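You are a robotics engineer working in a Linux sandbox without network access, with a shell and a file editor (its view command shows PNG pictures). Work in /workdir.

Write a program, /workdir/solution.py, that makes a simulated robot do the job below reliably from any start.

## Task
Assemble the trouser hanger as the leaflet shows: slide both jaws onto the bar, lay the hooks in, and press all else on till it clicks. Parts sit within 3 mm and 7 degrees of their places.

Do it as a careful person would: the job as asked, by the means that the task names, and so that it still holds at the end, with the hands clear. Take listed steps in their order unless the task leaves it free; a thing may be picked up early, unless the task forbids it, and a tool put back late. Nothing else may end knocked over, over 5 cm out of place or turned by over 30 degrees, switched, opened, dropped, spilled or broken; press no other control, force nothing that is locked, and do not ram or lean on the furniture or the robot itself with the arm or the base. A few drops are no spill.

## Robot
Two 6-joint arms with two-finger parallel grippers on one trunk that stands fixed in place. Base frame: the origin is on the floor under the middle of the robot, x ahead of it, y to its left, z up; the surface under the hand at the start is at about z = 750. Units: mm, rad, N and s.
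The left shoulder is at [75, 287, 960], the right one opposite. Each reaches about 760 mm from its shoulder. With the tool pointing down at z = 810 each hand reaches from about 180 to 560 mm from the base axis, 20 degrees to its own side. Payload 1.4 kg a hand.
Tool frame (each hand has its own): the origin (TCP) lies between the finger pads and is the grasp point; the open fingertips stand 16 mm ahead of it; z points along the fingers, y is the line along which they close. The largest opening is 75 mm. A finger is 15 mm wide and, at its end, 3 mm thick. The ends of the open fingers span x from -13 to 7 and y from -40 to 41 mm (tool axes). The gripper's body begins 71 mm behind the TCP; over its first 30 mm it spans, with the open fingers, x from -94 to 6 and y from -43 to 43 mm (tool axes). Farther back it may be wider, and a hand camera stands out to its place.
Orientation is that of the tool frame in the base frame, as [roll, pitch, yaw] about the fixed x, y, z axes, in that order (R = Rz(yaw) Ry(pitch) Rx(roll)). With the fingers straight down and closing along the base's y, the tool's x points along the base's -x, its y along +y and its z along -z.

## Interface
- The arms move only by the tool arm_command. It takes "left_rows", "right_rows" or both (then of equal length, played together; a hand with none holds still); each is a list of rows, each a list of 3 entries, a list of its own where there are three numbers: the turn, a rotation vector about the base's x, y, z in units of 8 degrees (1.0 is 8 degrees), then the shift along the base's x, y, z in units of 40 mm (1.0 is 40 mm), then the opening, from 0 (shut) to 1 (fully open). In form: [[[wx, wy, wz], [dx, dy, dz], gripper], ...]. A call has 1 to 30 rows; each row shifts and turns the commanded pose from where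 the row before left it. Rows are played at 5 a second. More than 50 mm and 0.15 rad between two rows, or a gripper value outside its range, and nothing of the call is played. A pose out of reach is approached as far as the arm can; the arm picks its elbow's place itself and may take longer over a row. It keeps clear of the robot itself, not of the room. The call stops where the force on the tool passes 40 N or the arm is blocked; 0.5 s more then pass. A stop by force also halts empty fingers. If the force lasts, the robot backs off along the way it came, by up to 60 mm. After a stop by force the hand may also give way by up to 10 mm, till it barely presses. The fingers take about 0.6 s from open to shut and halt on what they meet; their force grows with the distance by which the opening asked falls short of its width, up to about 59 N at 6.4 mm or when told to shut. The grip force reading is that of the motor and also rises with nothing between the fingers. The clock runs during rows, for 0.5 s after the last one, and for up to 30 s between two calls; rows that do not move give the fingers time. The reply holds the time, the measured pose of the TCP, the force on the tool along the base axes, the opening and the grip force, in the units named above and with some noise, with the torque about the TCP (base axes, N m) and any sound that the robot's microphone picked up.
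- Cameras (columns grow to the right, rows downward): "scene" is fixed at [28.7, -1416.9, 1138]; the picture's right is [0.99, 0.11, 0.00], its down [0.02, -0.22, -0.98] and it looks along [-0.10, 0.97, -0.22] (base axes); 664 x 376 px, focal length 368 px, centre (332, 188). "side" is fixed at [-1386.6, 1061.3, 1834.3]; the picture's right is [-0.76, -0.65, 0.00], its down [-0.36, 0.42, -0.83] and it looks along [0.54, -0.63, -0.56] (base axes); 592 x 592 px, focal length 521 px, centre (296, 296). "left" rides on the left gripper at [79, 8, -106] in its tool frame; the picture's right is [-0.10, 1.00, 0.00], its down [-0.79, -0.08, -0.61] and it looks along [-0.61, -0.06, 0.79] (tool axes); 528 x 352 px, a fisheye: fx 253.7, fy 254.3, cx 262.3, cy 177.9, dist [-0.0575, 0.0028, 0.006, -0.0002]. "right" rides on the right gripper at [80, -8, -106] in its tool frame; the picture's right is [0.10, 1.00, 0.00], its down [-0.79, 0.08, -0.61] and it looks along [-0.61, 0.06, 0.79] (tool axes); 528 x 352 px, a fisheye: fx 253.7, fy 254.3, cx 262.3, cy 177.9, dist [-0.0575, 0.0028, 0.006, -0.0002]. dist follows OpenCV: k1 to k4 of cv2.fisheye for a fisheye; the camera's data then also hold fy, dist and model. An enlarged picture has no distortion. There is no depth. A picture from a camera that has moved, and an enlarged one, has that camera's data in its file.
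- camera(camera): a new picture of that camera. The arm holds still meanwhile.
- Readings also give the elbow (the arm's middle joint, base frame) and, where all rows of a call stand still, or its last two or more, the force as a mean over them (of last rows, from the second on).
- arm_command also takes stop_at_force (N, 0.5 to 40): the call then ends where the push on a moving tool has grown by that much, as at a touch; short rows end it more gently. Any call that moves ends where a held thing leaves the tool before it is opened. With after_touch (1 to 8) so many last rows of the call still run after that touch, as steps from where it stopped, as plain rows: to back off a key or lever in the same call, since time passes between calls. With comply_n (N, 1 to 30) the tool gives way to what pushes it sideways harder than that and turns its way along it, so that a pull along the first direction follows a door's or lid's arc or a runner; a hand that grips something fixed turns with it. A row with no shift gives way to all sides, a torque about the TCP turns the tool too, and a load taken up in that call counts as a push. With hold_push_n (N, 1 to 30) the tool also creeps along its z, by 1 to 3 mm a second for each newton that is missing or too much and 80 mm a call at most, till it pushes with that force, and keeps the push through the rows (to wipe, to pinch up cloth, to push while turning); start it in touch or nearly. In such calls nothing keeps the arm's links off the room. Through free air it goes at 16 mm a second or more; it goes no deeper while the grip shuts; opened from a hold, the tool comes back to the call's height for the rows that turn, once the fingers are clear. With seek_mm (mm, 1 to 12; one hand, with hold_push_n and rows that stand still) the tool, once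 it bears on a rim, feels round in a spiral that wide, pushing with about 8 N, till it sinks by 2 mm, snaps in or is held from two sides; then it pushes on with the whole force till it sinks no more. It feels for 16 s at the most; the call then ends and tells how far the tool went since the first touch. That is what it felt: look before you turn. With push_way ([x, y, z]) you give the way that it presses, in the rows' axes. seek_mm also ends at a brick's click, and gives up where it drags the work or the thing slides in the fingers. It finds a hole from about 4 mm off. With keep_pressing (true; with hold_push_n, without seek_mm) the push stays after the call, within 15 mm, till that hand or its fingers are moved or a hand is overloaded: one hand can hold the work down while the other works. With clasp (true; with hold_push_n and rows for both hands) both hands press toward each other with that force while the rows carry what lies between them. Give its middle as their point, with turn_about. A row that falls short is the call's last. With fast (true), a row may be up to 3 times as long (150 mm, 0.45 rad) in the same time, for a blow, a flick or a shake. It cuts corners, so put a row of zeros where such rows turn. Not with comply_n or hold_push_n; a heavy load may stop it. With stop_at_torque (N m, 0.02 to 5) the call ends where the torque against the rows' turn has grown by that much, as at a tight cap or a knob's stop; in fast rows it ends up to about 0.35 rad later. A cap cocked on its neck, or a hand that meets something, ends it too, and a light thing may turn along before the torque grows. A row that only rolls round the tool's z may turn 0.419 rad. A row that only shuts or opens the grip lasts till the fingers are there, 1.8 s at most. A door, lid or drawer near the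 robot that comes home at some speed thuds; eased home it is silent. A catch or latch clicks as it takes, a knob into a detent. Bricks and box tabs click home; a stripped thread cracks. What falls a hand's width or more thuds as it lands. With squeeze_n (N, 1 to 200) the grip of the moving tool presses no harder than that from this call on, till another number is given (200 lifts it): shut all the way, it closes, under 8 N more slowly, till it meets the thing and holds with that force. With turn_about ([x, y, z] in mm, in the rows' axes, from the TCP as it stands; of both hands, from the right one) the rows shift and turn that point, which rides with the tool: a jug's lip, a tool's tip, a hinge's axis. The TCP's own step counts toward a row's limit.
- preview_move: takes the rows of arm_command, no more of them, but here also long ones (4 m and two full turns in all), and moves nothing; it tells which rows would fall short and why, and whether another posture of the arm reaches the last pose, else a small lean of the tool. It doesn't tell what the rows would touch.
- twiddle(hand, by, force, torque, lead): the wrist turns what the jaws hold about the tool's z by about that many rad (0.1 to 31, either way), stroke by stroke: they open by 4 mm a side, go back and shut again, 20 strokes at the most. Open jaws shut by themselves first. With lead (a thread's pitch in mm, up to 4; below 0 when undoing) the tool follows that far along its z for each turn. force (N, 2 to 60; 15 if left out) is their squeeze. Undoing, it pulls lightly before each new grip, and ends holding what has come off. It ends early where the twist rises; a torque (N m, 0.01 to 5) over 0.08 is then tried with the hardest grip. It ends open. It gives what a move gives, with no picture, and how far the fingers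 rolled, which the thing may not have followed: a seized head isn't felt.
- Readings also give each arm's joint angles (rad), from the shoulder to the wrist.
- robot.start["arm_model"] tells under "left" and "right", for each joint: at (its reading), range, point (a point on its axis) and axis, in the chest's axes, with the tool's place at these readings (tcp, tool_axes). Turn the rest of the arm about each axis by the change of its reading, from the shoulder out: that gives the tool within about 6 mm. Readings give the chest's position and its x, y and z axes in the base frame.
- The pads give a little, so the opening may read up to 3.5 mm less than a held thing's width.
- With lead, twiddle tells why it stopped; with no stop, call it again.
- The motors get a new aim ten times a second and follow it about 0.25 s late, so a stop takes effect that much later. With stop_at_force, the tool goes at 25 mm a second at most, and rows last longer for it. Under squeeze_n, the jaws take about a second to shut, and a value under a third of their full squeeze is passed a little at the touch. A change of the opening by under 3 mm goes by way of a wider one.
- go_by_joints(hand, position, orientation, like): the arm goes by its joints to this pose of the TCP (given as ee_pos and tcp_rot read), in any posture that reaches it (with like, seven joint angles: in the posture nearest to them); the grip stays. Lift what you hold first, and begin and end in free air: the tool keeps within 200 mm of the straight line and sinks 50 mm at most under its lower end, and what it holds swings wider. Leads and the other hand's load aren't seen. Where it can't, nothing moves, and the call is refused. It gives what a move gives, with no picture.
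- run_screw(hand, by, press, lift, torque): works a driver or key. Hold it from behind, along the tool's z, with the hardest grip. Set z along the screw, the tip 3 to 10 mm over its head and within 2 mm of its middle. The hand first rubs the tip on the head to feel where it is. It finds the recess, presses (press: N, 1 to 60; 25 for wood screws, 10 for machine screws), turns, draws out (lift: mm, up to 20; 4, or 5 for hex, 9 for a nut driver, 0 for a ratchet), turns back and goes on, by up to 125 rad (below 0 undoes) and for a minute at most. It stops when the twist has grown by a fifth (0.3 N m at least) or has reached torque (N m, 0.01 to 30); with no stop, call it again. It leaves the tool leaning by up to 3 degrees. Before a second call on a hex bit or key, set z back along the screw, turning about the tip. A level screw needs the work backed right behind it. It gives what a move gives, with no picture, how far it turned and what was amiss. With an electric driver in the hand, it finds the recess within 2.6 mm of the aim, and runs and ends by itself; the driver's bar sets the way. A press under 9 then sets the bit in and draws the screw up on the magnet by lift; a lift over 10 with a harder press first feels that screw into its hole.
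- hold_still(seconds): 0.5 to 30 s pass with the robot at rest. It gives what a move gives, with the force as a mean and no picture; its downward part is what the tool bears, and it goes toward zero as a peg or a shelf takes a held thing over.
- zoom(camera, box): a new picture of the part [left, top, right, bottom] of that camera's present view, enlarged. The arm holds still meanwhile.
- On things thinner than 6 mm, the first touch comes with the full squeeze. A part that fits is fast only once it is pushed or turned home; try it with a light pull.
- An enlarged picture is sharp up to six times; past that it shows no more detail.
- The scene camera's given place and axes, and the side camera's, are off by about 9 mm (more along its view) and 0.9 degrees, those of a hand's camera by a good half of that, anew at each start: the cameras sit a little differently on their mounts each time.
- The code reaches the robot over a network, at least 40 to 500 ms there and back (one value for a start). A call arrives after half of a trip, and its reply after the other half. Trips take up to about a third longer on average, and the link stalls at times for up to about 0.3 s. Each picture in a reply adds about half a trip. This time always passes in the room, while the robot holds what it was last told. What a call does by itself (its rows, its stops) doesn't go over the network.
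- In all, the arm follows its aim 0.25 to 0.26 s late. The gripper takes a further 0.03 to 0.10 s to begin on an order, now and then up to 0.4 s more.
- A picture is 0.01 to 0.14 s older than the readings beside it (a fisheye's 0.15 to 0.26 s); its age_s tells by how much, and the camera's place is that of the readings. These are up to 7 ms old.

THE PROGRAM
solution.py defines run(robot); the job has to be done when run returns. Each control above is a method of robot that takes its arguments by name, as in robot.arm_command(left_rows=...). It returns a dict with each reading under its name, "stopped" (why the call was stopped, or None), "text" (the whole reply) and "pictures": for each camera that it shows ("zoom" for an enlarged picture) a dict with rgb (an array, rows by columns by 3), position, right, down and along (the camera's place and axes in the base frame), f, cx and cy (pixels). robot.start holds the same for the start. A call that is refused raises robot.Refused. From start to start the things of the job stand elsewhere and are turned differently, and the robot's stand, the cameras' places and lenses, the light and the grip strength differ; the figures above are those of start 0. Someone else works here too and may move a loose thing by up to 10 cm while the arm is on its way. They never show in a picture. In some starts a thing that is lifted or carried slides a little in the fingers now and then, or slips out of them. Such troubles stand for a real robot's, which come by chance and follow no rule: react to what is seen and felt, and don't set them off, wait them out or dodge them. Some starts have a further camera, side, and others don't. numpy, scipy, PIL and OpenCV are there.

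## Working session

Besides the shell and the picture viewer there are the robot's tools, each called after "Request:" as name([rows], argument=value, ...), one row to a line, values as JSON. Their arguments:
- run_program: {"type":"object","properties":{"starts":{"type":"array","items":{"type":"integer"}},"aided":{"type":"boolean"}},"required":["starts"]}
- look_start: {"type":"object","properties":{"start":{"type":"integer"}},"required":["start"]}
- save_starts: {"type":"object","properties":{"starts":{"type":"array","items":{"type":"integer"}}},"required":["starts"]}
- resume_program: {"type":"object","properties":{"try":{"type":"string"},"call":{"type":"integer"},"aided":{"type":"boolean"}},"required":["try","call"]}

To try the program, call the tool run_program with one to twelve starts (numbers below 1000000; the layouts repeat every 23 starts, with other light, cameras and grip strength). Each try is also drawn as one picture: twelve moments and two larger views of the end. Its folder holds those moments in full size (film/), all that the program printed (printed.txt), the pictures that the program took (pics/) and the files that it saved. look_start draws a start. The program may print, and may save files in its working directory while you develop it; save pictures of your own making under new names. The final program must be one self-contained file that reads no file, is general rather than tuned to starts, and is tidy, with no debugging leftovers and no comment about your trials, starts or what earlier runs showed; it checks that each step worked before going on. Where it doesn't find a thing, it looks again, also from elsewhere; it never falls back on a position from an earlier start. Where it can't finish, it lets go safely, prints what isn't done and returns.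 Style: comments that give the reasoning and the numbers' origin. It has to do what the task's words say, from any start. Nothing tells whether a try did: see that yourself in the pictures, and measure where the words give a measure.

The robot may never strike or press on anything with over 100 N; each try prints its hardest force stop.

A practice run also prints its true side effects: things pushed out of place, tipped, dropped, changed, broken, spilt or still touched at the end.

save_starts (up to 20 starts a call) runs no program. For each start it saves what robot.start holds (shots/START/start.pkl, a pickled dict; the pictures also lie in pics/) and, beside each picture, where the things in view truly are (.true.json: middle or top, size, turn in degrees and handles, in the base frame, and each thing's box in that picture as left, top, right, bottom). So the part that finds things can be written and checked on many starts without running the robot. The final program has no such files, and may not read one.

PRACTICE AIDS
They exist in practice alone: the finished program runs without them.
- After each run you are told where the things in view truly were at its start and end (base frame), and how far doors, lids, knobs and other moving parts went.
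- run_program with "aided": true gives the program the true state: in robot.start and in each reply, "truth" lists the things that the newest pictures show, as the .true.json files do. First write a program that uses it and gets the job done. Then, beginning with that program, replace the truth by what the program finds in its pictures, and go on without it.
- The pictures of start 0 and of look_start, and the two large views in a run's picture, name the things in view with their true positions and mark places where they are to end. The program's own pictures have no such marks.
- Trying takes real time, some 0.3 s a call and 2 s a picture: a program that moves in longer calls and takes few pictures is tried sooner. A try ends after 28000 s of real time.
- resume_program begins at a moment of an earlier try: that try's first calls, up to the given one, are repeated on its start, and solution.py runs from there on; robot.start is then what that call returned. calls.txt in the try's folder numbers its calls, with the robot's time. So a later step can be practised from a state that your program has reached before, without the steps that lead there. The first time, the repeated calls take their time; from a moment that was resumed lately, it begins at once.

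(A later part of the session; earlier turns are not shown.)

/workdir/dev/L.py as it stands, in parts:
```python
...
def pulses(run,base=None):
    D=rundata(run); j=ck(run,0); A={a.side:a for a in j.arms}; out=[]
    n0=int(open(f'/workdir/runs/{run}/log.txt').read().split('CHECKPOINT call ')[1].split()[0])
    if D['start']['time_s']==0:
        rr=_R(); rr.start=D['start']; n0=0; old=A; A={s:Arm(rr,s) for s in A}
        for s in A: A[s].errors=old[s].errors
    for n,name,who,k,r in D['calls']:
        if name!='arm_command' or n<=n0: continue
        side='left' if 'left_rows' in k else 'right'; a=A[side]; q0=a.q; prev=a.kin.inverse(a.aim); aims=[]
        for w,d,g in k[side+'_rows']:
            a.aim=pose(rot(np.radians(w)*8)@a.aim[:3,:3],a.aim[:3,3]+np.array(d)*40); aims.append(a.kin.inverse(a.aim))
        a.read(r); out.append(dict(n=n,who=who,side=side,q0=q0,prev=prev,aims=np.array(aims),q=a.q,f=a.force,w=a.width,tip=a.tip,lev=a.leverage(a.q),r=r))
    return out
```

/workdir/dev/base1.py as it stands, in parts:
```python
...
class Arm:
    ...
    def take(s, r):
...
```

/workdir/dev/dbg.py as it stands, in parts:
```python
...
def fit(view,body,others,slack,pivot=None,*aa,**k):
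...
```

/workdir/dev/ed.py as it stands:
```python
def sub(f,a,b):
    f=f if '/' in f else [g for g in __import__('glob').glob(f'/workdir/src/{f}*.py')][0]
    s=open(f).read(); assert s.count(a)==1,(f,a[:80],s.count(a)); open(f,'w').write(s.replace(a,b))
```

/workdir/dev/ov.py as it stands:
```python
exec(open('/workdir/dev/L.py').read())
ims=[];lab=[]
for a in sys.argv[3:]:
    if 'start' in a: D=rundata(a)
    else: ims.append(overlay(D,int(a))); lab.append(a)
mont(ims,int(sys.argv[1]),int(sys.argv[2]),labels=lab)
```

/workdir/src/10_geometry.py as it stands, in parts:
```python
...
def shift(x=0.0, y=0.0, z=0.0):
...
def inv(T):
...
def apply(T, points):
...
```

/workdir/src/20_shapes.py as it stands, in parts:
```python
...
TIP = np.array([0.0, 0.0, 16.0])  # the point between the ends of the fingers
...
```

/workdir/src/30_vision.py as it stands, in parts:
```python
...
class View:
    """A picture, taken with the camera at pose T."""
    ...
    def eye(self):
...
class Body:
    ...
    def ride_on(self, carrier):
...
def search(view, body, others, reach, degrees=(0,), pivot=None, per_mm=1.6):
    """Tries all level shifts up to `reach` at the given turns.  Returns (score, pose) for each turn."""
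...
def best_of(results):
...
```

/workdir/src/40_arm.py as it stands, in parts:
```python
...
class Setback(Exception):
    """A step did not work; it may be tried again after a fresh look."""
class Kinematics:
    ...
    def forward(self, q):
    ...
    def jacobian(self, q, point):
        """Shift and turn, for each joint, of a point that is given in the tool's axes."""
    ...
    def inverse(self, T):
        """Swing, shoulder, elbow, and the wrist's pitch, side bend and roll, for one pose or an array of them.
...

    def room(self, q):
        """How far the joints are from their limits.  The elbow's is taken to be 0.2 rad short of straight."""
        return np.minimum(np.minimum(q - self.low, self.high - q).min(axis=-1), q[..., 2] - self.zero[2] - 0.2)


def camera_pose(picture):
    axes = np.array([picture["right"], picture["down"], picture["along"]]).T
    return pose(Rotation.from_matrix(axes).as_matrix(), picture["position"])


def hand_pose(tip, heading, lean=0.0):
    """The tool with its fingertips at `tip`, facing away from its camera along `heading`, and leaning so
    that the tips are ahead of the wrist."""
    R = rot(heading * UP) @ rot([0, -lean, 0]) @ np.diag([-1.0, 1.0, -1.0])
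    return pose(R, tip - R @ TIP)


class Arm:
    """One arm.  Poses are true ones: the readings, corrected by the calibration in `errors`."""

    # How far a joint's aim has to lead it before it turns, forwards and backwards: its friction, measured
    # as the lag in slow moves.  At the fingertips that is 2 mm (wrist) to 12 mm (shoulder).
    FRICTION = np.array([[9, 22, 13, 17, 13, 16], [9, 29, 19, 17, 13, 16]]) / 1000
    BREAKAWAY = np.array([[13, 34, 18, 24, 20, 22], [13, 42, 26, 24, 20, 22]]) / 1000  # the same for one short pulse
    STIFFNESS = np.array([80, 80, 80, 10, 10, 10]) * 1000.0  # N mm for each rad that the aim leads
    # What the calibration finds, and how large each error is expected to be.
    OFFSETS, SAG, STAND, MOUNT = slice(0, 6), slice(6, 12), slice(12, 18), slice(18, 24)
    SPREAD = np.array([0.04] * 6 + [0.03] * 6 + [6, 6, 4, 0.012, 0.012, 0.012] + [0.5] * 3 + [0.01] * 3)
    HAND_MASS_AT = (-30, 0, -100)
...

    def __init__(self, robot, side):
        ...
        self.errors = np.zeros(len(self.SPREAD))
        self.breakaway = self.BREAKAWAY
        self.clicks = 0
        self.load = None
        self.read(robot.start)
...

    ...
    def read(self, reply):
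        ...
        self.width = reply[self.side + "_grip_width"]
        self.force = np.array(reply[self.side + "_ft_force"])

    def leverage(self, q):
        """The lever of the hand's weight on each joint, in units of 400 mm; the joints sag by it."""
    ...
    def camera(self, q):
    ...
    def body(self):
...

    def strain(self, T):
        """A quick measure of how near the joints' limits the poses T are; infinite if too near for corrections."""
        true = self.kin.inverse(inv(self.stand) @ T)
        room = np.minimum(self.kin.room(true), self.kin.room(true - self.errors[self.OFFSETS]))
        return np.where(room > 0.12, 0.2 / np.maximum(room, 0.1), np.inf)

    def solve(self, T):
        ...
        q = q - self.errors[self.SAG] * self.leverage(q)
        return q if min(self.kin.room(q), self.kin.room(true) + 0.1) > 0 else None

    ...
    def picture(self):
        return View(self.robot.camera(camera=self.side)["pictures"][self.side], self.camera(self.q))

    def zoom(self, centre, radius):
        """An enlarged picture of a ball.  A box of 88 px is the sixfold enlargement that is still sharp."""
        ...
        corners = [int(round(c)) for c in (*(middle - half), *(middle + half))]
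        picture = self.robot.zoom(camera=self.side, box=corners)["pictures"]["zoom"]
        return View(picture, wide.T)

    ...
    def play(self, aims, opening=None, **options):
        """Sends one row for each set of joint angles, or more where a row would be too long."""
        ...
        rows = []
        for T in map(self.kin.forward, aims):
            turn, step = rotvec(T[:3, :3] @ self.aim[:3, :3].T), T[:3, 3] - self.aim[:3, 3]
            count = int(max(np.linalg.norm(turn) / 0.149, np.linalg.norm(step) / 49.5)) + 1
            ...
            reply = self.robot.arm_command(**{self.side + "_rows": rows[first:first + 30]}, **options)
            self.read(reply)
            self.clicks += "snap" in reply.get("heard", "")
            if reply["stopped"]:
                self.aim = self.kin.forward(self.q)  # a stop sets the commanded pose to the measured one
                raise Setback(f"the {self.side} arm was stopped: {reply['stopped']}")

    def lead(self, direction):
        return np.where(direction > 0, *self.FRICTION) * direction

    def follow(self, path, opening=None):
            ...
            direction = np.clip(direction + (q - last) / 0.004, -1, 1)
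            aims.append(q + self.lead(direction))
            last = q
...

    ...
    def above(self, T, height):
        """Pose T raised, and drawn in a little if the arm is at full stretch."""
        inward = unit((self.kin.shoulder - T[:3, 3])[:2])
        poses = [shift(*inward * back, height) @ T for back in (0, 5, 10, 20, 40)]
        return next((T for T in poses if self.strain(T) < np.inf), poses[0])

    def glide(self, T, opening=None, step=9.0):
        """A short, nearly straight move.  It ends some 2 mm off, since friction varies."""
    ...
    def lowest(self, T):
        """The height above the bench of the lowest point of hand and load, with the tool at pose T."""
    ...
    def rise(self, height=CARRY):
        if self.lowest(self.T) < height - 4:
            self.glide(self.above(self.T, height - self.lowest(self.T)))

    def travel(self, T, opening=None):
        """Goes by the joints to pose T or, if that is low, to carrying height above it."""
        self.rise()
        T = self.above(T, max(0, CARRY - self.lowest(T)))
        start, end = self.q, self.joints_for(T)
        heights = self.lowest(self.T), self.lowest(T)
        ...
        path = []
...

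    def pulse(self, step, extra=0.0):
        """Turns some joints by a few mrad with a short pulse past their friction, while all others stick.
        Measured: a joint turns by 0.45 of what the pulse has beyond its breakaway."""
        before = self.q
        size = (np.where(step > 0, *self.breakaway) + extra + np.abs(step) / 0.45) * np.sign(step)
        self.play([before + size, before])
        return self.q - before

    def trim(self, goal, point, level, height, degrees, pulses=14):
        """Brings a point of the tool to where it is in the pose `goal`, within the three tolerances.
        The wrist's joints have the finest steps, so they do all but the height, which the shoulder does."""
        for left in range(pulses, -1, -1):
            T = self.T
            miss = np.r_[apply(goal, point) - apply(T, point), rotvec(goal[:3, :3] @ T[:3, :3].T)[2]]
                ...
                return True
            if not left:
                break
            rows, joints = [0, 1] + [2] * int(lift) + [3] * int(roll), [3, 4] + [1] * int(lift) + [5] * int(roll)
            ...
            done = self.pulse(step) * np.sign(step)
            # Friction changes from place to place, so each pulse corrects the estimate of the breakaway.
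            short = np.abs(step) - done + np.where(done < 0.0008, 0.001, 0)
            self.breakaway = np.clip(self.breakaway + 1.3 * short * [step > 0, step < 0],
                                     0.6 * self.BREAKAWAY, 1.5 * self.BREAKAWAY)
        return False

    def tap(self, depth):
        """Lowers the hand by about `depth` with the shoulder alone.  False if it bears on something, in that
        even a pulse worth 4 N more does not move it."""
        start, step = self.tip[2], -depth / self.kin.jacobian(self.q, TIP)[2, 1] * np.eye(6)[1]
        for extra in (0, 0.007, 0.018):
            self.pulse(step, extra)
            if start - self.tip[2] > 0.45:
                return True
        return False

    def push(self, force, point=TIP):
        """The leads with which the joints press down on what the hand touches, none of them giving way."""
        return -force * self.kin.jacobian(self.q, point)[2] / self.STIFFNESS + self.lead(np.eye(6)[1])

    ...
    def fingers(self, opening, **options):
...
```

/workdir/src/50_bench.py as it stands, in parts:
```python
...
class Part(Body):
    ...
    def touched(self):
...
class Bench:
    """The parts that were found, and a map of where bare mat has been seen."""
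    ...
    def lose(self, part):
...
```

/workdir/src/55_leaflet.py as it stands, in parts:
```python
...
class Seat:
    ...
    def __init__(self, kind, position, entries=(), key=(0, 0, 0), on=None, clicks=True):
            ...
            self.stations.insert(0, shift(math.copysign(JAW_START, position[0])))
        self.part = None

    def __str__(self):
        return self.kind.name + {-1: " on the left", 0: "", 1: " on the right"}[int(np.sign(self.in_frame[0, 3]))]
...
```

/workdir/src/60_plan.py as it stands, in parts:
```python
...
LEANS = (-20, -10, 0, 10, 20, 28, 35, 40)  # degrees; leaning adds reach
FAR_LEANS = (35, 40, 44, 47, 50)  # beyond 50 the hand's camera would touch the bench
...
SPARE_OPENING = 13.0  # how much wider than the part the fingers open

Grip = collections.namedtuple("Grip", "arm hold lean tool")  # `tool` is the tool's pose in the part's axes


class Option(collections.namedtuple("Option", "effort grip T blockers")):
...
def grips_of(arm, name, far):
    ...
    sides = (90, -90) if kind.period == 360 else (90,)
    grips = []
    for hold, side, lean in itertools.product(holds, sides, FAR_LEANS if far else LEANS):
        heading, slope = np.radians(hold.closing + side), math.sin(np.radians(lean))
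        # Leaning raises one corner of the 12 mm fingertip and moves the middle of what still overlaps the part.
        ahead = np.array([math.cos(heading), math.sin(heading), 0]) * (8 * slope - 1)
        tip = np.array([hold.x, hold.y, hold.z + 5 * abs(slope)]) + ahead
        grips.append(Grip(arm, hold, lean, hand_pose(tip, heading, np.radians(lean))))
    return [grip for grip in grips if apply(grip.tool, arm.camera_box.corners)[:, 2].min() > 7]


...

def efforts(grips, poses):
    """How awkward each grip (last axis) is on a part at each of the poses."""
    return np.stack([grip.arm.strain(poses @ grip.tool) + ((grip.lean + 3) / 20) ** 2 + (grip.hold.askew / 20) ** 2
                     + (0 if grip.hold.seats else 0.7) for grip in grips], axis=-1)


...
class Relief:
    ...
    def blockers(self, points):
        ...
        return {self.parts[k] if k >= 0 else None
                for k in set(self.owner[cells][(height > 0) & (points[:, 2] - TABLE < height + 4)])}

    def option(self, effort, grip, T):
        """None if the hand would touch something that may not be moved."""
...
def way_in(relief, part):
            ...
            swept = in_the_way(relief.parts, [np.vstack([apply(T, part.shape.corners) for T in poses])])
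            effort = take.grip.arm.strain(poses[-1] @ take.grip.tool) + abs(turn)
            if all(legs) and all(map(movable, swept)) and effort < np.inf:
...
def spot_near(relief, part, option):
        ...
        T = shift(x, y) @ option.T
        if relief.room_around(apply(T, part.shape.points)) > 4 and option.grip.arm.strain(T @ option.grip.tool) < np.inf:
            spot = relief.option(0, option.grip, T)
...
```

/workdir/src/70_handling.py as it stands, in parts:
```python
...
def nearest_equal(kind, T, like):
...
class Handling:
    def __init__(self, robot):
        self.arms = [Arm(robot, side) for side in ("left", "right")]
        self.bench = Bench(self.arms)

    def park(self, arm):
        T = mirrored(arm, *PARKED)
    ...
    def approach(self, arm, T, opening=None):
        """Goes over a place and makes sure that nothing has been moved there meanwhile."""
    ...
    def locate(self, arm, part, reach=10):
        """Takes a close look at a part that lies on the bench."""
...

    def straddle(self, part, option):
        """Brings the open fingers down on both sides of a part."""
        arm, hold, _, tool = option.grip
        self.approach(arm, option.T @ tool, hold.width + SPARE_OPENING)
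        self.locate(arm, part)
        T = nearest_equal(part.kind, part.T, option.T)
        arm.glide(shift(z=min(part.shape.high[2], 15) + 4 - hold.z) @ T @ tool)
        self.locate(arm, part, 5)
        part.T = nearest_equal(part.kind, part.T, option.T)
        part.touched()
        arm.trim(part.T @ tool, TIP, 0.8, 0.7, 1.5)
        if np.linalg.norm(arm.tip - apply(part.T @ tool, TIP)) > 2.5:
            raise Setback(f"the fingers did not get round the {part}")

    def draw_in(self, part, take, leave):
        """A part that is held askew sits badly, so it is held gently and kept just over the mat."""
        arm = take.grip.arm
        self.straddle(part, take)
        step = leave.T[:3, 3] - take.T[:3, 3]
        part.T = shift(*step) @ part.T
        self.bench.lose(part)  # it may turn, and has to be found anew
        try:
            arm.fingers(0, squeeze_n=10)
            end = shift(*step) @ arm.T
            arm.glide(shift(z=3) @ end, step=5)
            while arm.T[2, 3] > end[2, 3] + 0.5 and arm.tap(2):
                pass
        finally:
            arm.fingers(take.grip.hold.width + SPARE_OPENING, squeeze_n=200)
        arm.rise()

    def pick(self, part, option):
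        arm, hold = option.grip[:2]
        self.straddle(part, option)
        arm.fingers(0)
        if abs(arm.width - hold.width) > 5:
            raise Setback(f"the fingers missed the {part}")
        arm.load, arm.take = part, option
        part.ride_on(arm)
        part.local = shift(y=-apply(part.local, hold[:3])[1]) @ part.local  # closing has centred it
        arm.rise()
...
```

```bash
cd /workdir; cp -r src /tmp/src_020; cat > /tmp/e.py <<'E'
exec(open('/workdir/dev/ed.py').read())
sub('40','''    def room(self, q):
        """How far the joints are from their limits.  The elbow's is taken to be 0.2 rad short of straight."""
        return np.minimum(np.minimum(q - self.low, self.high - q).min(axis=-1), q[..., 2] - self.zero[2] - 0.2)
''','''    def room(self, q):
        """How far the joints are from their limits."""
        return np.minimum(q - self.low, self.high - q).min(axis=-1)

    def bend(self, q):
        """How far the elbow is from straight."""
        return q[..., 2] - self.zero[2]

    def clearance(self, T):
        """The gap between the hand and the robot's own crossbeam, whose upper front edge runs at x = 143,
        z = 843, or the arm's foot.  These sizes fit the poses that `preview_move` turns down to about 10 mm."""
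        balls = np.array([(79, 0, -117), (0, 45, 16), (0, -45, 16), (-85, 48, -45), (-85, -48, -45)])
        x, y, z = np.moveaxis(T[..., :3, :3] @ balls.T + T[..., :3, 3:], -2, 0)
        beam = np.hypot(np.maximum(x - 143, 0), np.maximum(z - 843, 0)) - [43, 20, 20, 20, 20]
        foot = np.hypot(x[..., 0] - self.shoulder[0], y[..., 0] - self.shoulder[1]) - 85
        return np.minimum(beam.min(axis=-1), foot)
''')
sub('40','''    BREAKAWAY = np.array([[13, 34, 18, 24, 20, 22], [13, 42, 26, 24, 20, 22]]) / 1000  # the same for one short pulse
''','''    # Measured likewise: the lead that one short pulse needs, and the share of any excess by which the joint turns.
    BREAKAWAY = np.array([13, 29, 22, 16, 20, 20]) / 1000
    YIELD = np.array([0.41, 0.41, 0.41, 0.33, 0.33, 0.36])
''')
sub('40','''        self.breakaway = self.BREAKAWAY
        self.clicks = 0
''','''        self.aim_is_sure = True
        self.breakaway = self.BREAKAWAY
        self.bias = np.zeros(6)  # the lead that makes up for weight which the motors do not allow for
        self.clicks = 0  # parts heard to click home, less those heard to come out again
''')
sub('40','''        self.force = np.array(reply[self.side + "_ft_force"])
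''','''
    def listen(self, reply):
        heard = reply.get("heard") or ""
        self.clicks += heard.count("snap") - heard.count("pop")
        return reply
''')
sub('40','''    def strain(self, T):
        """A quick measure of how near the joints' limits the poses T are; infinite if too near for corrections."""
        true = self.kin.inverse(inv(self.stand) @ T)
        room = np.minimum(self.kin.room(true), self.kin.room(true - self.errors[self.OFFSETS]))
        return np.where(room > 0.12, 0.2 / np.maximum(room, 0.1), np.inf)
''','''    def strain(self, T, least_bend=0.58):
        """A quick measure of how near the arm's limits the poses T are; infinite if too near for corrections.
        A nearly straight elbow turns the jitter of the aims into jerks, so that counts as a limit too."""
        true = self.kin.inverse(inv(self.stand) @ T)
        read = true - self.errors[self.OFFSETS]
        room = np.minimum(self.kin.room(true), self.kin.room(read))
        bend = np.minimum(self.kin.bend(true), self.kin.bend(read))
        gap = self.kin.clearance(T)
        strain = (0.2 / np.maximum(room, 0.1) + (np.maximum(1.05 - bend, 0) / 0.3) ** 2
                  + (np.maximum(50 - gap, 0) / 20) ** 2)
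        return np.where((room > 0.12) & (bend > least_bend) & (gap > 18), strain, np.inf)
''')
sub('40','''        return q if min(self.kin.room(q), self.kin.room(true) + 0.1) > 0 else None''',
'''        return q if min(self.kin.room(q), self.kin.bend(q) - 0.2, self.kin.bend(true) - 0.1) > 0 else None''')
sub('40','''View(self.robot.camera(camera=self.side)["pictures"]''','''View(self.listen(self.robot.camera(camera=self.side))["pictures"]''')
sub('40','''self.robot.zoom(camera=self.side, box=corners)["pictures"]''','''self.listen(self.robot.zoom(camera=self.side, box=corners))["pictures"]''')
sub('40','''        for T in map(self.kin.forward, aims):
''','''        for T in (self.kin.forward(q + self.bias) for q in aims):
''')
sub('40','''            self.read(reply)
            self.clicks += "snap" in reply.get("heard", "")
            if reply["stopped"]:
                self.aim = self.kin.forward(self.q)  # a stop sets the commanded pose to the measured one
                raise Setback(f"the {self.side} arm was stopped: {reply['stopped']}")
''','''            self.read(self.listen(reply))
            if reply["stopped"] or "out of reach" in reply["text"]:
                self.aim_is_sure = False
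            if reply["stopped"]:
                self.aim = self.kin.forward(self.q)
                raise Setback(f"the {self.side} arm was stopped: {reply['stopped']}")

    def renew_aim(self):
        """After a stop or a row that fell short, the commanded pose is known only roughly.  This sets it."""
        T = self.kin.forward(self.q)
        try:
            reply = self.robot.go_by_joints(hand=self.side, position=T[:3, 3].tolist(),
                                            orientation=Rotation.from_matrix(T[:3, :3]).as_euler("xyz").tolist())
        except self.robot.Refused:
            return
        self.read(self.listen(reply))
        self.aim, self.aim_is_sure = T, not reply["stopped"]
''')
sub('40','''        poses = [shift(*inward * back, height) @ T for back in (0, 5, 10, 20, 40)]
        return next((T for T in poses if self.strain(T) < np.inf), poses[0])''','''        poses = [shift(*inward * back, height) @ T for back in (0, 5, 10, 20, 40)]
        return next((T for T in poses if self.strain(T, 0.5) < np.inf), poses[0])''')
sub('40','''            self.glide(self.above(self.T, height - self.lowest(self.T)))
''','''            self.glide(self.above(self.T, height - self.lowest(self.T)))
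        if not self.aim_is_sure:
            self.renew_aim()
''')
sub('40','''        """Turns some joints by a few mrad with a short pulse past their friction, while all others stick.
        Measured: a joint turns by 0.45 of what the pulse has beyond its breakaway."""
        before = self.q
        size = (np.where(step > 0, *self.breakaway) + extra + np.abs(step) / 0.45) * np.sign(step)
        self.play([before + size, before])
''','''        """Turns some joints by a few mrad with a short pulse past their friction, while all others stick."""
        before = self.q
        size = self.breakaway + extra + np.abs(step) / self.YIELD
        # The shoulder's friction grows with its load, lifting more than lowering.
        size[1] += (0.029 if step[1] > 0 else 0.069) * (self.leverage(before)[1] - 0.75)
        self.play([before + size * np.sign(step), before])
''')
sub('40','''        for left in range(pulses, -1, -1):
''','''        clicks = self.clicks
        for left in range(pulses, -1, -1):
''')
sub('40','''            if not left:
''','''            if not left or self.clicks != clicks:
''')
sub('40','''            # Friction changes from place to place, so each pulse corrects the estimate of the breakaway.
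            short = np.abs(step) - done + np.where(done < 0.0008, 0.001, 0)
            self.breakaway = np.clip(self.breakaway + 1.3 * short * [step > 0, step < 0],
                                     0.6 * self.BREAKAWAY, 1.5 * self.BREAKAWAY)
''','''            # Friction and weight change from place to place, so each pulse corrects their estimates.
            short = (np.abs(step) - done + np.where(done < 0.0008, 0.0015, 0)) / self.YIELD * (step != 0)
            self.bias = np.clip(self.bias + 0.25 * short * np.sign(step), -0.018, 0.018)
            self.breakaway = np.clip(self.breakaway + 0.12 * short, 0.6 * self.BREAKAWAY, 1.6 * self.BREAKAWAY)
''')
E
python3 /tmp/e.py; cat > /tmp/a.py <<'E'
exec(open('/workdir/dev/L.py').read())
# follow residuals by joint and direction, against leverage; and online bias evaluation
R=[];E={}
for s in (0,1,3,4,5,7,8,11):
    P=pulses(f'020_start{s}'); bad=set(); st={}
    for p in P:
        if p['r']['stopped'] or any('out of reach' in k for k in p['r']): bad.add(p['side'])
        if p['side'] in bad or p['q'][2]<0.24+0.7: continue
        if p['who']=='follow' and len(p['aims'])>3 and p['tip'][2]>768 and np.abs(p['aims'][-2]-p['aims'][-3]).max()<1e-4:
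            R.append((p['aims'][-2]-p['aims'][-1],p['aims'][-2]-p['q'],p['lev'],np.full(6,s*2+(p['side']=='left'))))
R=np.array(R)
for j in range(6):
    for sg in (1,-1):
        m=R[:,0,j]*sg>0.008; y=R[m,1,j]*1000; A=np.c_[np.ones(m.sum()),R[m,2,j]-(0.75 if j==1 else R[m,2,j].mean()),R[m,2,1]-0.75][:,:2 if j==1 else 3]; c=np.linalg.lstsq(A,y,rcond=None)[0]; r=y-A@c
        g=R[m,3,j]; mm=np.array([r[g==k].mean() for k in np.unique(g)]); r2=r-mm[np.searchsorted(np.unique(g),g)]
        print(j,sg,m.sum(),'lev',R[m,2,j].mean().round(2),c.round(1),'sd',y.std().round(1),r.std().round(1),r2.std().round(1),mm.round() if j in(1,3) else '')
E
OMP_NUM_THREADS=1 python3 /tmp/a.py
```

```text
Traceback (most recent call last):
  File "/tmp/a.py", line 5, in <module>
    P=pulses(f'020_start{s}'); bad=set(); st={}
  File "<string>", line 74, in pulses
AttributeError: 'Arm' object has no attribute 'force'
```

```bash
cd /workdir; sed -i 's/f=a.force,//' dev/L.py; OMP_NUM_THREADS=1 python3 /tmp/a.py
```

```text
0 1 275 lev 0.0 [ 9.   0.  -1.5] sd 2.8 2.8 2.5 
0 -1 270 lev 0.0 [-9.7  0.  -0.1] sd 3.2 3.2 2.9 
1 1 317 lev 0.97 [18.9 23.1] sd 6.2 5.4 4.9 [ 3.  5.  1. -2.  0. -2. -2. -3.  0.  1. -1.  1. -2. -2. -5.  1.]
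1 -1 529 lev 0.88 [-24.9 -28.7] sd 8.0 5.6 5.3 [ 4.  2. -2.  3. -0. -2.  5. -1. -2.  1. -2.  2. -0.  1. -0. -0.]
2 1 330 lev 0.56 [13.5  0.8 -5. ] sd 6.2 6.1 5.5 
2 -1 519 lev 0.58 [-20.1 -24.7   6.8] sd 8.2 8.1 6.8 
3 1 509 lev -0.0 [12.2  9.5  2. ] sd 5.6 5.5 4.7 [ 6.  2.  0. -0. -2.  4. -1.  4. -4.  3.  2. -2.  4. -1. -3.  1.]
3 -1 334 lev 0.0 [-14.5 -10.2  -1.8] sd 5.6 5.6 5.0 [ 3.  3.  2. -2.  0. -2. -2. -0. -4.  3. -4.  1.  2.  1.  3. -0.]
4 1 239 lev 0.0 [13.  -3.4  9.9] sd 4.2 3.7 3.2 
4 -1 278 lev 0.0 [-13.8 -23.6   4.8] sd 4.2 4.0 3.5 
5 1 286 lev -0.0 [ 16.1 422.5   0.5] sd 4.7 4.7 3.8 
5 -1 284 lev 0.0 [ -15.8 -665.    -1. ] sd 4.7 4.7 3.8 
```

```bash
cd /workdir; cat > /tmp/e.py <<'E'
exec(open('/workdir/dev/ed.py').read())
sub('40','[[9, 22, 13, 17, 13, 16], [9, 29, 19, 17, 13, 16]]','[[9, 19, 13, 13, 13, 16], [9, 25, 20, 14, 13, 16]]')
sub('40','''    def lead(self, direction):
        return np.where(direction > 0, *self.FRICTION) * direction
''','''    def lead(self, q, direction):
        friction = np.where(direction > 0, *self.FRICTION)
        friction[1] += 0.026 * (self.leverage(q)[1] - 0.75)  # the shoulder's grows with its load
        return friction * direction
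''')
sub('40','aims.append(q + self.lead(direction))','aims.append(q + self.lead(q, direction))')
sub('40','self.lead(np.eye(6)[1])','self.lead(self.q, np.eye(6)[1])')
sub('40','''        # The shoulder's friction grows with its load, lifting more than lowering.
        size[1] += (0.029 if step[1] > 0 else 0.069) * (self.leverage(before)[1] - 0.75)
''','''        size[1] += (0.029 if step[1] > 0 else 0.069) * (self.leverage(before)[1] - 0.75)  # lowering, lifting
''')
sub('40','-0.018, 0.018)','-0.011, 0.011)')
sub('40','''        self.rise()
        T = self.above(''','''        self.rise()
        self.bias = 0.6 * self.bias  # it belongs partly to the posture
        T = self.above(''')
sub('40','''        self.clicks = 0  # parts heard to click home, less those heard to come out again
''','''        self.clicks = self.pops = 0  # how often a part was heard to click home, and to come out again
''')
sub('40','''        self.clicks += heard.count("snap") - heard.count("pop")
''','''        self.clicks += heard.count("snap")
        self.pops += heard.count("pop")
''')
sub('40','''        start, step = self.tip[2], -depth / self.kin.jacobian(self.q, TIP)[2, 1] * np.eye(6)[1]
        for extra in (0, 0.007, 0.018):
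            self.pulse(step, extra)
            if start - self.tip[2] > 0.45:
                return True
        return False
''','''        start, clicks = self.tip[2], self.clicks
        step = -depth / self.kin.jacobian(self.q, TIP)[2, 1] * np.eye(6)[1]
        for extra in (0, 0.007, 0.018):
            self.pulse(step, extra)
            if start - self.tip[2] > 0.45 or self.clicks > clicks:
                return self.clicks == clicks
        return False
''')
sub('40','''False if it bears on something, in that
        even a pulse worth 4 N more does not move it."""''','''False at a click, or if it bears on
        something, in that even a pulse worth 4 N more does not move it."""''')
# ---- plan
sub('60','''0]) * (8 * slope - 1)''','''0]) * (0 if far else 8 * slope - 1)''')
sub('60','''def efforts(grips, poses):
    """How awkward each grip (last axis) is on a part at each of the poses."""
    return np.stack([grip.arm.strain(poses @ grip.tool) + ((grip.lean + 3) / 20) ** 2 + (grip.hold.askew / 20) ** 2
                     + (0 if grip.hold.seats else 0.7) for grip in grips], axis=-1)
''','''def efforts(grips, poses):
    """How awkward each grip (last axis) is on a part at each of the poses."""
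    return np.stack([grip.effort(poses) for grip in grips], axis=-1)
''')
sub('60','''Grip = collections.namedtuple("Grip", "arm hold lean tool")  # `tool` is the tool's pose in the part's axes

''','''
class Grip:
    """A way to hold a kind of part.  `tool` is the tool's pose in the part's axes."""

    def __init__(self, arm, hold, side, lean, far):
        self.arm, self.hold, self.lean, self.far = arm, hold, lean, far
        self.failures = 0
        heading, slope = np.radians(hold.closing + side), math.sin(np.radians(lean))
        # Leaning raises one corner of the 12 mm fingertip and moves the middle of what still overlaps the part.
        ahead = np.array([math.cos(heading), math.sin(heading), 0]) * (0 if far else 8 * slope - 1)
        self.tool = hand_pose(np.array([hold.x, hold.y, hold.z + 5 * abs(slope)]) + ahead, heading, np.radians(lean))

    def effort(self, poses):
        """How awkward it is on a part at each of the poses."""
        return (self.arm.strain(poses @ self.tool, 0.3 if self.far else 0.58) + ((self.lean + 3) / 20) ** 2
                + (self.hold.askew / 20) ** 2 + (0 if self.hold.seats else 0.7) + 0.6 * self.failures ** 2)

''')
sub('60','''    grips = []
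    for hold, side, lean in itertools.product(holds, sides, FAR_LEANS if far else LEANS):
        heading, slope = np.radians(hold.closing + side), math.sin(np.radians(lean))
        # Leaning raises one corner of the 12 mm fingertip and moves the middle of what still overlaps the part.
        ahead = np.array([math.cos(heading), math.sin(heading), 0]) * (0 if far else 8 * slope - 1)
        tip = np.array([hold.x, hold.y, hold.z + 5 * abs(slope)]) + ahead
        grips.append(Grip(arm, hold, lean, hand_pose(tip, heading, np.radians(lean))))
''','''    grips = [Grip(arm, *choice, far) for choice in itertools.product(holds, sides, FAR_LEANS if far else LEANS)]
''')
sub('60','''def efforts(grips, poses):
    """How awkward each grip (last axis) is on a part at each of the poses."""
    return''','''def efforts(grips, poses):
    return''')
sub('60','effort = take.grip.arm.strain(poses[-1] @ take.grip.tool) + abs(turn)','effort = take.grip.effort(poses[-1]) + abs(turn)')
sub('60','option.grip.arm.strain(T @ option.grip.tool) < np.inf','option.grip.effort(T) < np.inf')
sub('60','height + 4)','height + 2.9)')
sub('55','''        self.part = None
''','''        self.part = None
        self.has_clicked = False
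''')
E
python3 /tmp/e.py
python3 - <<'E'
s=open('/workdir/src/70_handling.py').read()
i=s.index('    def straddle(')
s=s[:i]+'''    def straddle(self, part, option):
        """Brings the open fingers down on both sides of a part."""
        grip = self.grip_in_use = option.grip
        arm = grip.arm

        def goal():
            return nearest_equal(part.kind, part.T, option.T) @ grip.tool

        self.approach(arm, goal(), grip.hold.width + SPARE_OPENING)
        self.locate(arm, part)
        arm.glide(shift(z=min(part.shape.high[2], 15) + 4 - grip.hold.z) @ goal())
        self.locate(arm, part, 5)
        part.touched()
        arm.trim(goal(), TIP, *((2.5, 1.5, 3) if grip.far else (0.8, 0.7, 1.5)))
        miss = arm.tip - apply(goal(), TIP)
        if np.linalg.norm(miss[:2]) > (6 if grip.far else 3) or abs(miss[2]) > 2.2:
            raise Setback(f"the fingers did not get round the {part}")

    def draw_in(self, part, take, leave):
        """A part that is held askew sits badly, so it is held gently and kept just over the mat."""
        arm = take.grip.arm
        self.straddle(part, take)
        step = leave.T[:3, 3] - take.T[:3, 3]
        part.T = shift(*step) @ part.T
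        self.bench.lose(part)  # it may turn, and has to be found anew
        try:
            arm.fingers(0, squeeze_n=10)
            end = shift(*step) @ arm.T
            arm.glide(shift(z=3) @ end, step=5)
            while arm.T[2, 3] > end[2, 3] + 0.5 and arm.tap(2):
                pass
        finally:
            arm.fingers(take.grip.hold.width + SPARE_OPENING, squeeze_n=200)
        arm.rise()

    def pick(self, part, option):
        arm, hold = option.grip.arm, option.grip.hold
        self.straddle(part, option)
        arm.fingers(0)
        if abs(arm.width - hold.width) > 5:
            raise Setback(f"the fingers missed the {part}")
        if part.seat:
            part.seat.part = None
        arm.load, arm.take, part.seat = part, option, None
        part.T = nearest_equal(part.kind, part.T, option.T)
        part.ride_on(arm)
        part.local = shift(y=-apply(part.local, hold[:3])[1]) @ part.local  # closing has centred it
        arm.rise()
        self.check_load(arm, arm.zoom(part.centre, part.shape.radius + 8), 3)

    def check_load(self, arm, view, reach=2):
        """Finds how the part sits in the fingers.  Its height is known best from where it was taken up."""
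        part, others = arm.load, [arm.body()] + self.bench.parts
        before = part.T

        def refit(T, slack):
            part.T = T
            reaches = (reach, 1.5, 0.8, 0.4, 0.4)
            return fit(view, part, others, slack, apply(inv(part.local), TIP), reaches).share, part.T

        share, T = refit(before, [1.5, 1.5, 0.4, 2, 2, 3])
        if share < 0.7:  # it may have slid
            part.T = before
            slid_share, slid = refit(best_of(search(view, part, others, 7, (-4, 0, 4)))[1], [3, 3, 2, 5, 5, 4])
            share, T = best_of([(share, T), (slid_share - 0.12, slid)])
        part.T = T
        if share < 0.5 or abs(arm.width - arm.take.grip.hold.width) > 5:
            part.T = before
            raise Setback(f"the {part} has slipped")

    def let_go(self, arm, spare=SPARE_OPENING):
        part, arm.load = arm.load, None
        if part:
            part.ride_on(None)
        arm.fingers(arm.width + spare)
        arm.rise()

    def put(self, option):
        arm = option.grip.arm
        part = arm.load
        tool = nearest_equal(part.kind, option.T, option.T @ option.grip.tool @ part.local) @ inv(part.local)
        self.approach(arm, tool)
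        arm.glide(shift(z=2) @ tool)
        while arm.lowest(arm.T) > -4 and arm.tap(2):
            pass
        if arm.lowest(arm.T) > 5 and not arm.aim_is_sure:
            raise Setback(f"the {arm.side} arm cannot get down there")
        self.let_go(arm)
        self.locate(arm, part)
'''
s=s.replace('''        self.bench = Bench(self.arms)
''','''        self.bench = Bench(self.arms)
        self.grip_in_use = None
''')
open('/workdir/src/70_handling.py','w').write(s)
E
dev/lg 020_start10 130 520 | grep -v "fit \|aligned\|entered" | cut -c1-120 | uniq -f2 | head -50
```

```text
[133 p117] missing []
[133 p117] >> move_frame
[133 p117] >> pick frame <left lean 0 cost 1.0 at [443. 30.] -169>
[148 p121] >> put <left lean 0 cost 1.0 at [380. 35.] 90>
[159 p124] >> pick small hook <right lean 20 cost 2.1 at [584. -79.] -12>
[177 p127] REPLY {} stopped in row 2 (right hand): the force on the tool passed its limit at 40 N (the readings are from
[177 p127] SETBACK the right arm was stopped: stopped in row 2 (right hand): the force on the tool passed its limit at 4
[179 p127] >> pick small hook <right lean 20 cost 2.3 at [585. -76.] -12>
[191 p131] >> put <right lean 20 cost 1.7 at [514. 74.] -30>
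[201 p133] >> pick small hook <left lean 0 cost 0.5 at [510. 71.] -30>
[220 p138] >> insert small hook <left lean 0 cost 0.4 at [380. 36.] 90>
[259 p149] pressed 4 [0.8 -0.22 6.93]
[287 p155] pressed 4 [0.5 0.73 6.93]
[308 p159] SETBACK the frame is no longer where it was
[308 p159] >> put <left lean 0 cost 0.0 at [510. 71.] -30>
[326 p162] >> find_hanger
[328 p163] >> pick small hook <left lean 0 cost 0.5 at [510. 75.] -30>
[350 p168] >> insert small hook <left lean 0 cost 0.4 at [375. 33.] 90>
[383 p176] RIM
[469 p195] pressed 4 [0.28 -0.44 -1.12]
[472 p196] sits small hook 0.96 [0.15 0.11 -0.03] [-0.16 0.37 -0.19]
[472 p196] >> pick large hook <left lean 20 cost 1.7 at [669. 355.] 72>
[488 p200] >> insert large hook <left lean 20 cost 1.5 at [380. 31.] 89>
[494 p203] REPLY {'left hand out of reach, approached as far as the arm can': "row 2 (row 2: the arm would meet the robo
[500 p205] REPLY {'left hand out of reach, approached as far as the arm can': "row 1 (row 1: the arm would meet the robo
[504 p206] REPLY {'left hand out of reach, approached as far as the arm can': "row 2 (row 2: the arm would meet the robo
[505 p206] REPLY {'left hand out of reach, approached as far as the arm can': "row 1 (row 1: the arm would meet the robo
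```

```bash
cd /workdir; dev/lg 020_start10 220 470 | cut -c1-90 | head -42; python3 dev/ev.py 020_start10 "small hook" frame 220-330 | cut -c1-62 | head -40
```

```text
[220 p138] fit check_load small hook 0.86/322 [-0.06 0.26 -0.52] [2.7 1.2 -0.5]
[220 p138] >> insert small hook <left lean 0 cost 0.4 at [380. 36.] 90>
[226 p141] fit sight_hanger frame 0.55/456 [0.25 0.46 -0.31] [-0.3 0.3 -0.1]
[230 p142] fit sight_hanger frame 0.57/460 [-1.11 -0.07 -0.23] [-0.4 0.1 -0.1]
[234 p143] fit sight_hanger frame 0.58/459 [-0.31 0.39 -0.31] [-0.4 -0. -0. ]
[238 p144] fit sight_hanger frame 0.56/447 [-0.43 0.35 -0.19] [-0.4 0.1 -0.1]
[241 p145] fit sight_hanger frame 0.57/459 [-0.29 0.09 -0.35] [-0.5 -0.1 -0. ]
[243 p146] fit sight_hanger frame 0.55/456 [-0.14 0.07 -0.27] [-0.4 -0.1 0. ]
[243 p146] aligned [-0.36 -0.96 18.22]
[247 p146] entered [1.55 0.74 14.08]
[248 p147] fit sight_hanger frame 0.55/464 [0.9 0.07 -0.34] [-0.4 -0.2 0. ]
[252 p148] fit sight_hanger frame 0.55/461 [0.09 -0.72 -0.26] [-0.4 -0.1 0.1]
[252 p148] aligned [-0.35 -0.65 11.52]
[256 p148] entered [0.96 0.82 7.07]
[257 p149] fit sight_hanger frame 0.54/497 [0.23 0.53 -0.29] [-0.4 0. -0.1]
[259 p149] pressed 4 [0.8 -0.22 6.93]
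[260 p150] fit sight_hanger frame 0.56/499 [0.11 -0.42 -0.31] [-0.5 0.1 0.1]
[266 p151] fit sight_hanger frame 0.57/461 [-0.31 -0.05 -0.27] [-0.5 0.1 -0. ]
[270 p152] fit sight_hanger frame 0.58/459 [-1.22 -0.95 -0.29] [-0.5 0.2 -0. ]
[273 p153] fit sight_hanger frame 0.54/446 [0.02 -0.42 -0.22] [-0.4 0.1 0. ]
[276 p154] fit sight_hanger frame 0.57/464 [-0.03 0.07 -0.24] [-0.5 0.1 0. ]
[276 p154] aligned [-0.22 -0.44 10.17]
[284 p154] entered [0.8 1.91 7.13]
[285 p155] fit sight_hanger frame 0.56/498 [0.19 1.66 -0.32] [-0.5 0. -0.1]
[287 p155] pressed 4 [0.5 0.73 6.93]
[288 p156] fit sight_hanger frame 0.58/500 [-0.22 0.52 -0.31] [-0.5 0.1 -0. ]
[294 p157] fit sight_hanger frame 0.57/461 [0.07 -0.15 -0.28] [-0.5 0.1 0. ]
[298 p158] fit sight_hanger frame 0.57/463 [-0.43 -0.95 -0.3 ] [-0.5 0.1 0. ]
[298 p158] aligned [-0.36 0.33 11.45]
[307 p158] entered [-0.57 3.44 7.19]
[308 p159] fit sight_hanger frame 0.40/516 [-1.08 1.41 -0.22] [-0.3 0. -0.3]
[308 p159] SETBACK the frame is no longer where it was
[308 p159] >> put <left lean 0 cost 0.0 at [510. 71.] -30>
[326 p162] >> find_hanger
[328 p163] >> pick small hook <left lean 0 cost 0.5 at [510. 75.] -30>
[332 p166] fit locate small hook 0.98/351 [0.18 -0.78 -1.41] [1.7 0.2 -0.2]
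[350 p168] fit check_load small hook 0.91/326 [-0.1 1.82 -0.39] [2.4 1. -0.3]
[350 p168] >> insert small hook <left lean 0 cost 0.4 at [375. 33.] 90>
[356 p171] fit sight_hanger frame 0.60/431 [-0. 0.1 -0.35] [-0.4 0.1 -0.1]
[360 p172] fit sight_hanger frame 0.65/419 [-1.14 0.84 -0.39] [-0.4 0.2 -0.2]
[368 p174] fit sight_hanger frame 0.61/447 [0.16 0.04 -0.36] [-0.4 0.1 0. ]
[377 p176] aligned [1.1 0.95 18.09]
== 020_start10
  209-220 small hook [505  50 756]+[-2  2 30] yaw-1 tilt3 (sma
  220-223 small hook [503  52 786]+[-91 -13   2] yaw+120 tilt2
  224-226 small hook [412  39 788]+[ 1 -1 -8] yaw+1 tilt2 (sma
  226-230 small hook [413  38 780]+[ 0  2 -4] yaw+0 tilt1 (sma
  230-234 small hook [413  40 776]+[-1 -1  0] yaw+0 tilt1 (sma
  234-238 small hook [412  39 776]+[ 2 -1  0] yaw+0 tilt1 (sma
  238-241 small hook [414  38 776]+[-2  1  0] yaw+0 tilt1 (sma
  241-243 small hook [412  39 776]+[ 1 -1  0] yaw+0 tilt1 (sma
  243-248 small hook [413  38 776]+[-2  1 -4] yaw+0 tilt1 (sma
  248-252 small hook [411  39 772]+[ 2 -1 -3] yaw+0 tilt1 (sma
  252-257 small hook [413  38 769]+[-2  1 -4] yaw+0 tilt0 (sma
  260-266 frame [372  38 759]+[0 1 0] yaw+0 tilt0 (small hook)
  260-266 small hook [411  39 765]+[0 0 4] yaw+0 tilt0 (small 
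  266-270 frame [372  39 759]+[ 1 -1  0] yaw+0 tilt0 (small ho
  266-270 small hook [411  39 769]+[ 2 -1 -1] yaw+0 tilt1 (sma
  270-273 small hook [413  38 768]+[0 0 1] yaw+0 tilt1 (small 
  276-285 frame [373  38 759]+[-1  0  0] yaw+0 tilt0 (small ho
  276-285 small hook [413  38 769]+[-2  1 -4] yaw+0 tilt0 (sma
  288-294 frame [372  38 759]+[-1  0  0] yaw+0 tilt0 (small ho
  288-294 small hook [411  39 765]+[0 0 5] yaw+0 tilt1 (small 
  294-298 frame [371  38 759]+[ 1 -2  0] yaw+0 tilt0 (small ho
  294-298 small hook [411  39 770]+[ 0 -3 -1] yaw+0 tilt1 (sma
  298-308 frame [372  36 759]+[-2  1  0] yaw+0 tilt0 (small ho
  298-308 small hook [411  36 769]+[-1  1 -5] yaw+0 tilt1 (sma
  308-311 frame [370  37 759]+[-1  0  0] yaw+0 tilt0 (small ho
  308-311 small hook [410  37 764]+[94 16 33] yaw-120 tilt1 (s
  312-326 small hook [504  53 797]+[ -2   2 -41] yaw+0 tilt0 (
```

```bash
cd /workdir; python3 dev/ov.py 2 500 020_start10 148 149
```

```text
(no output)
```

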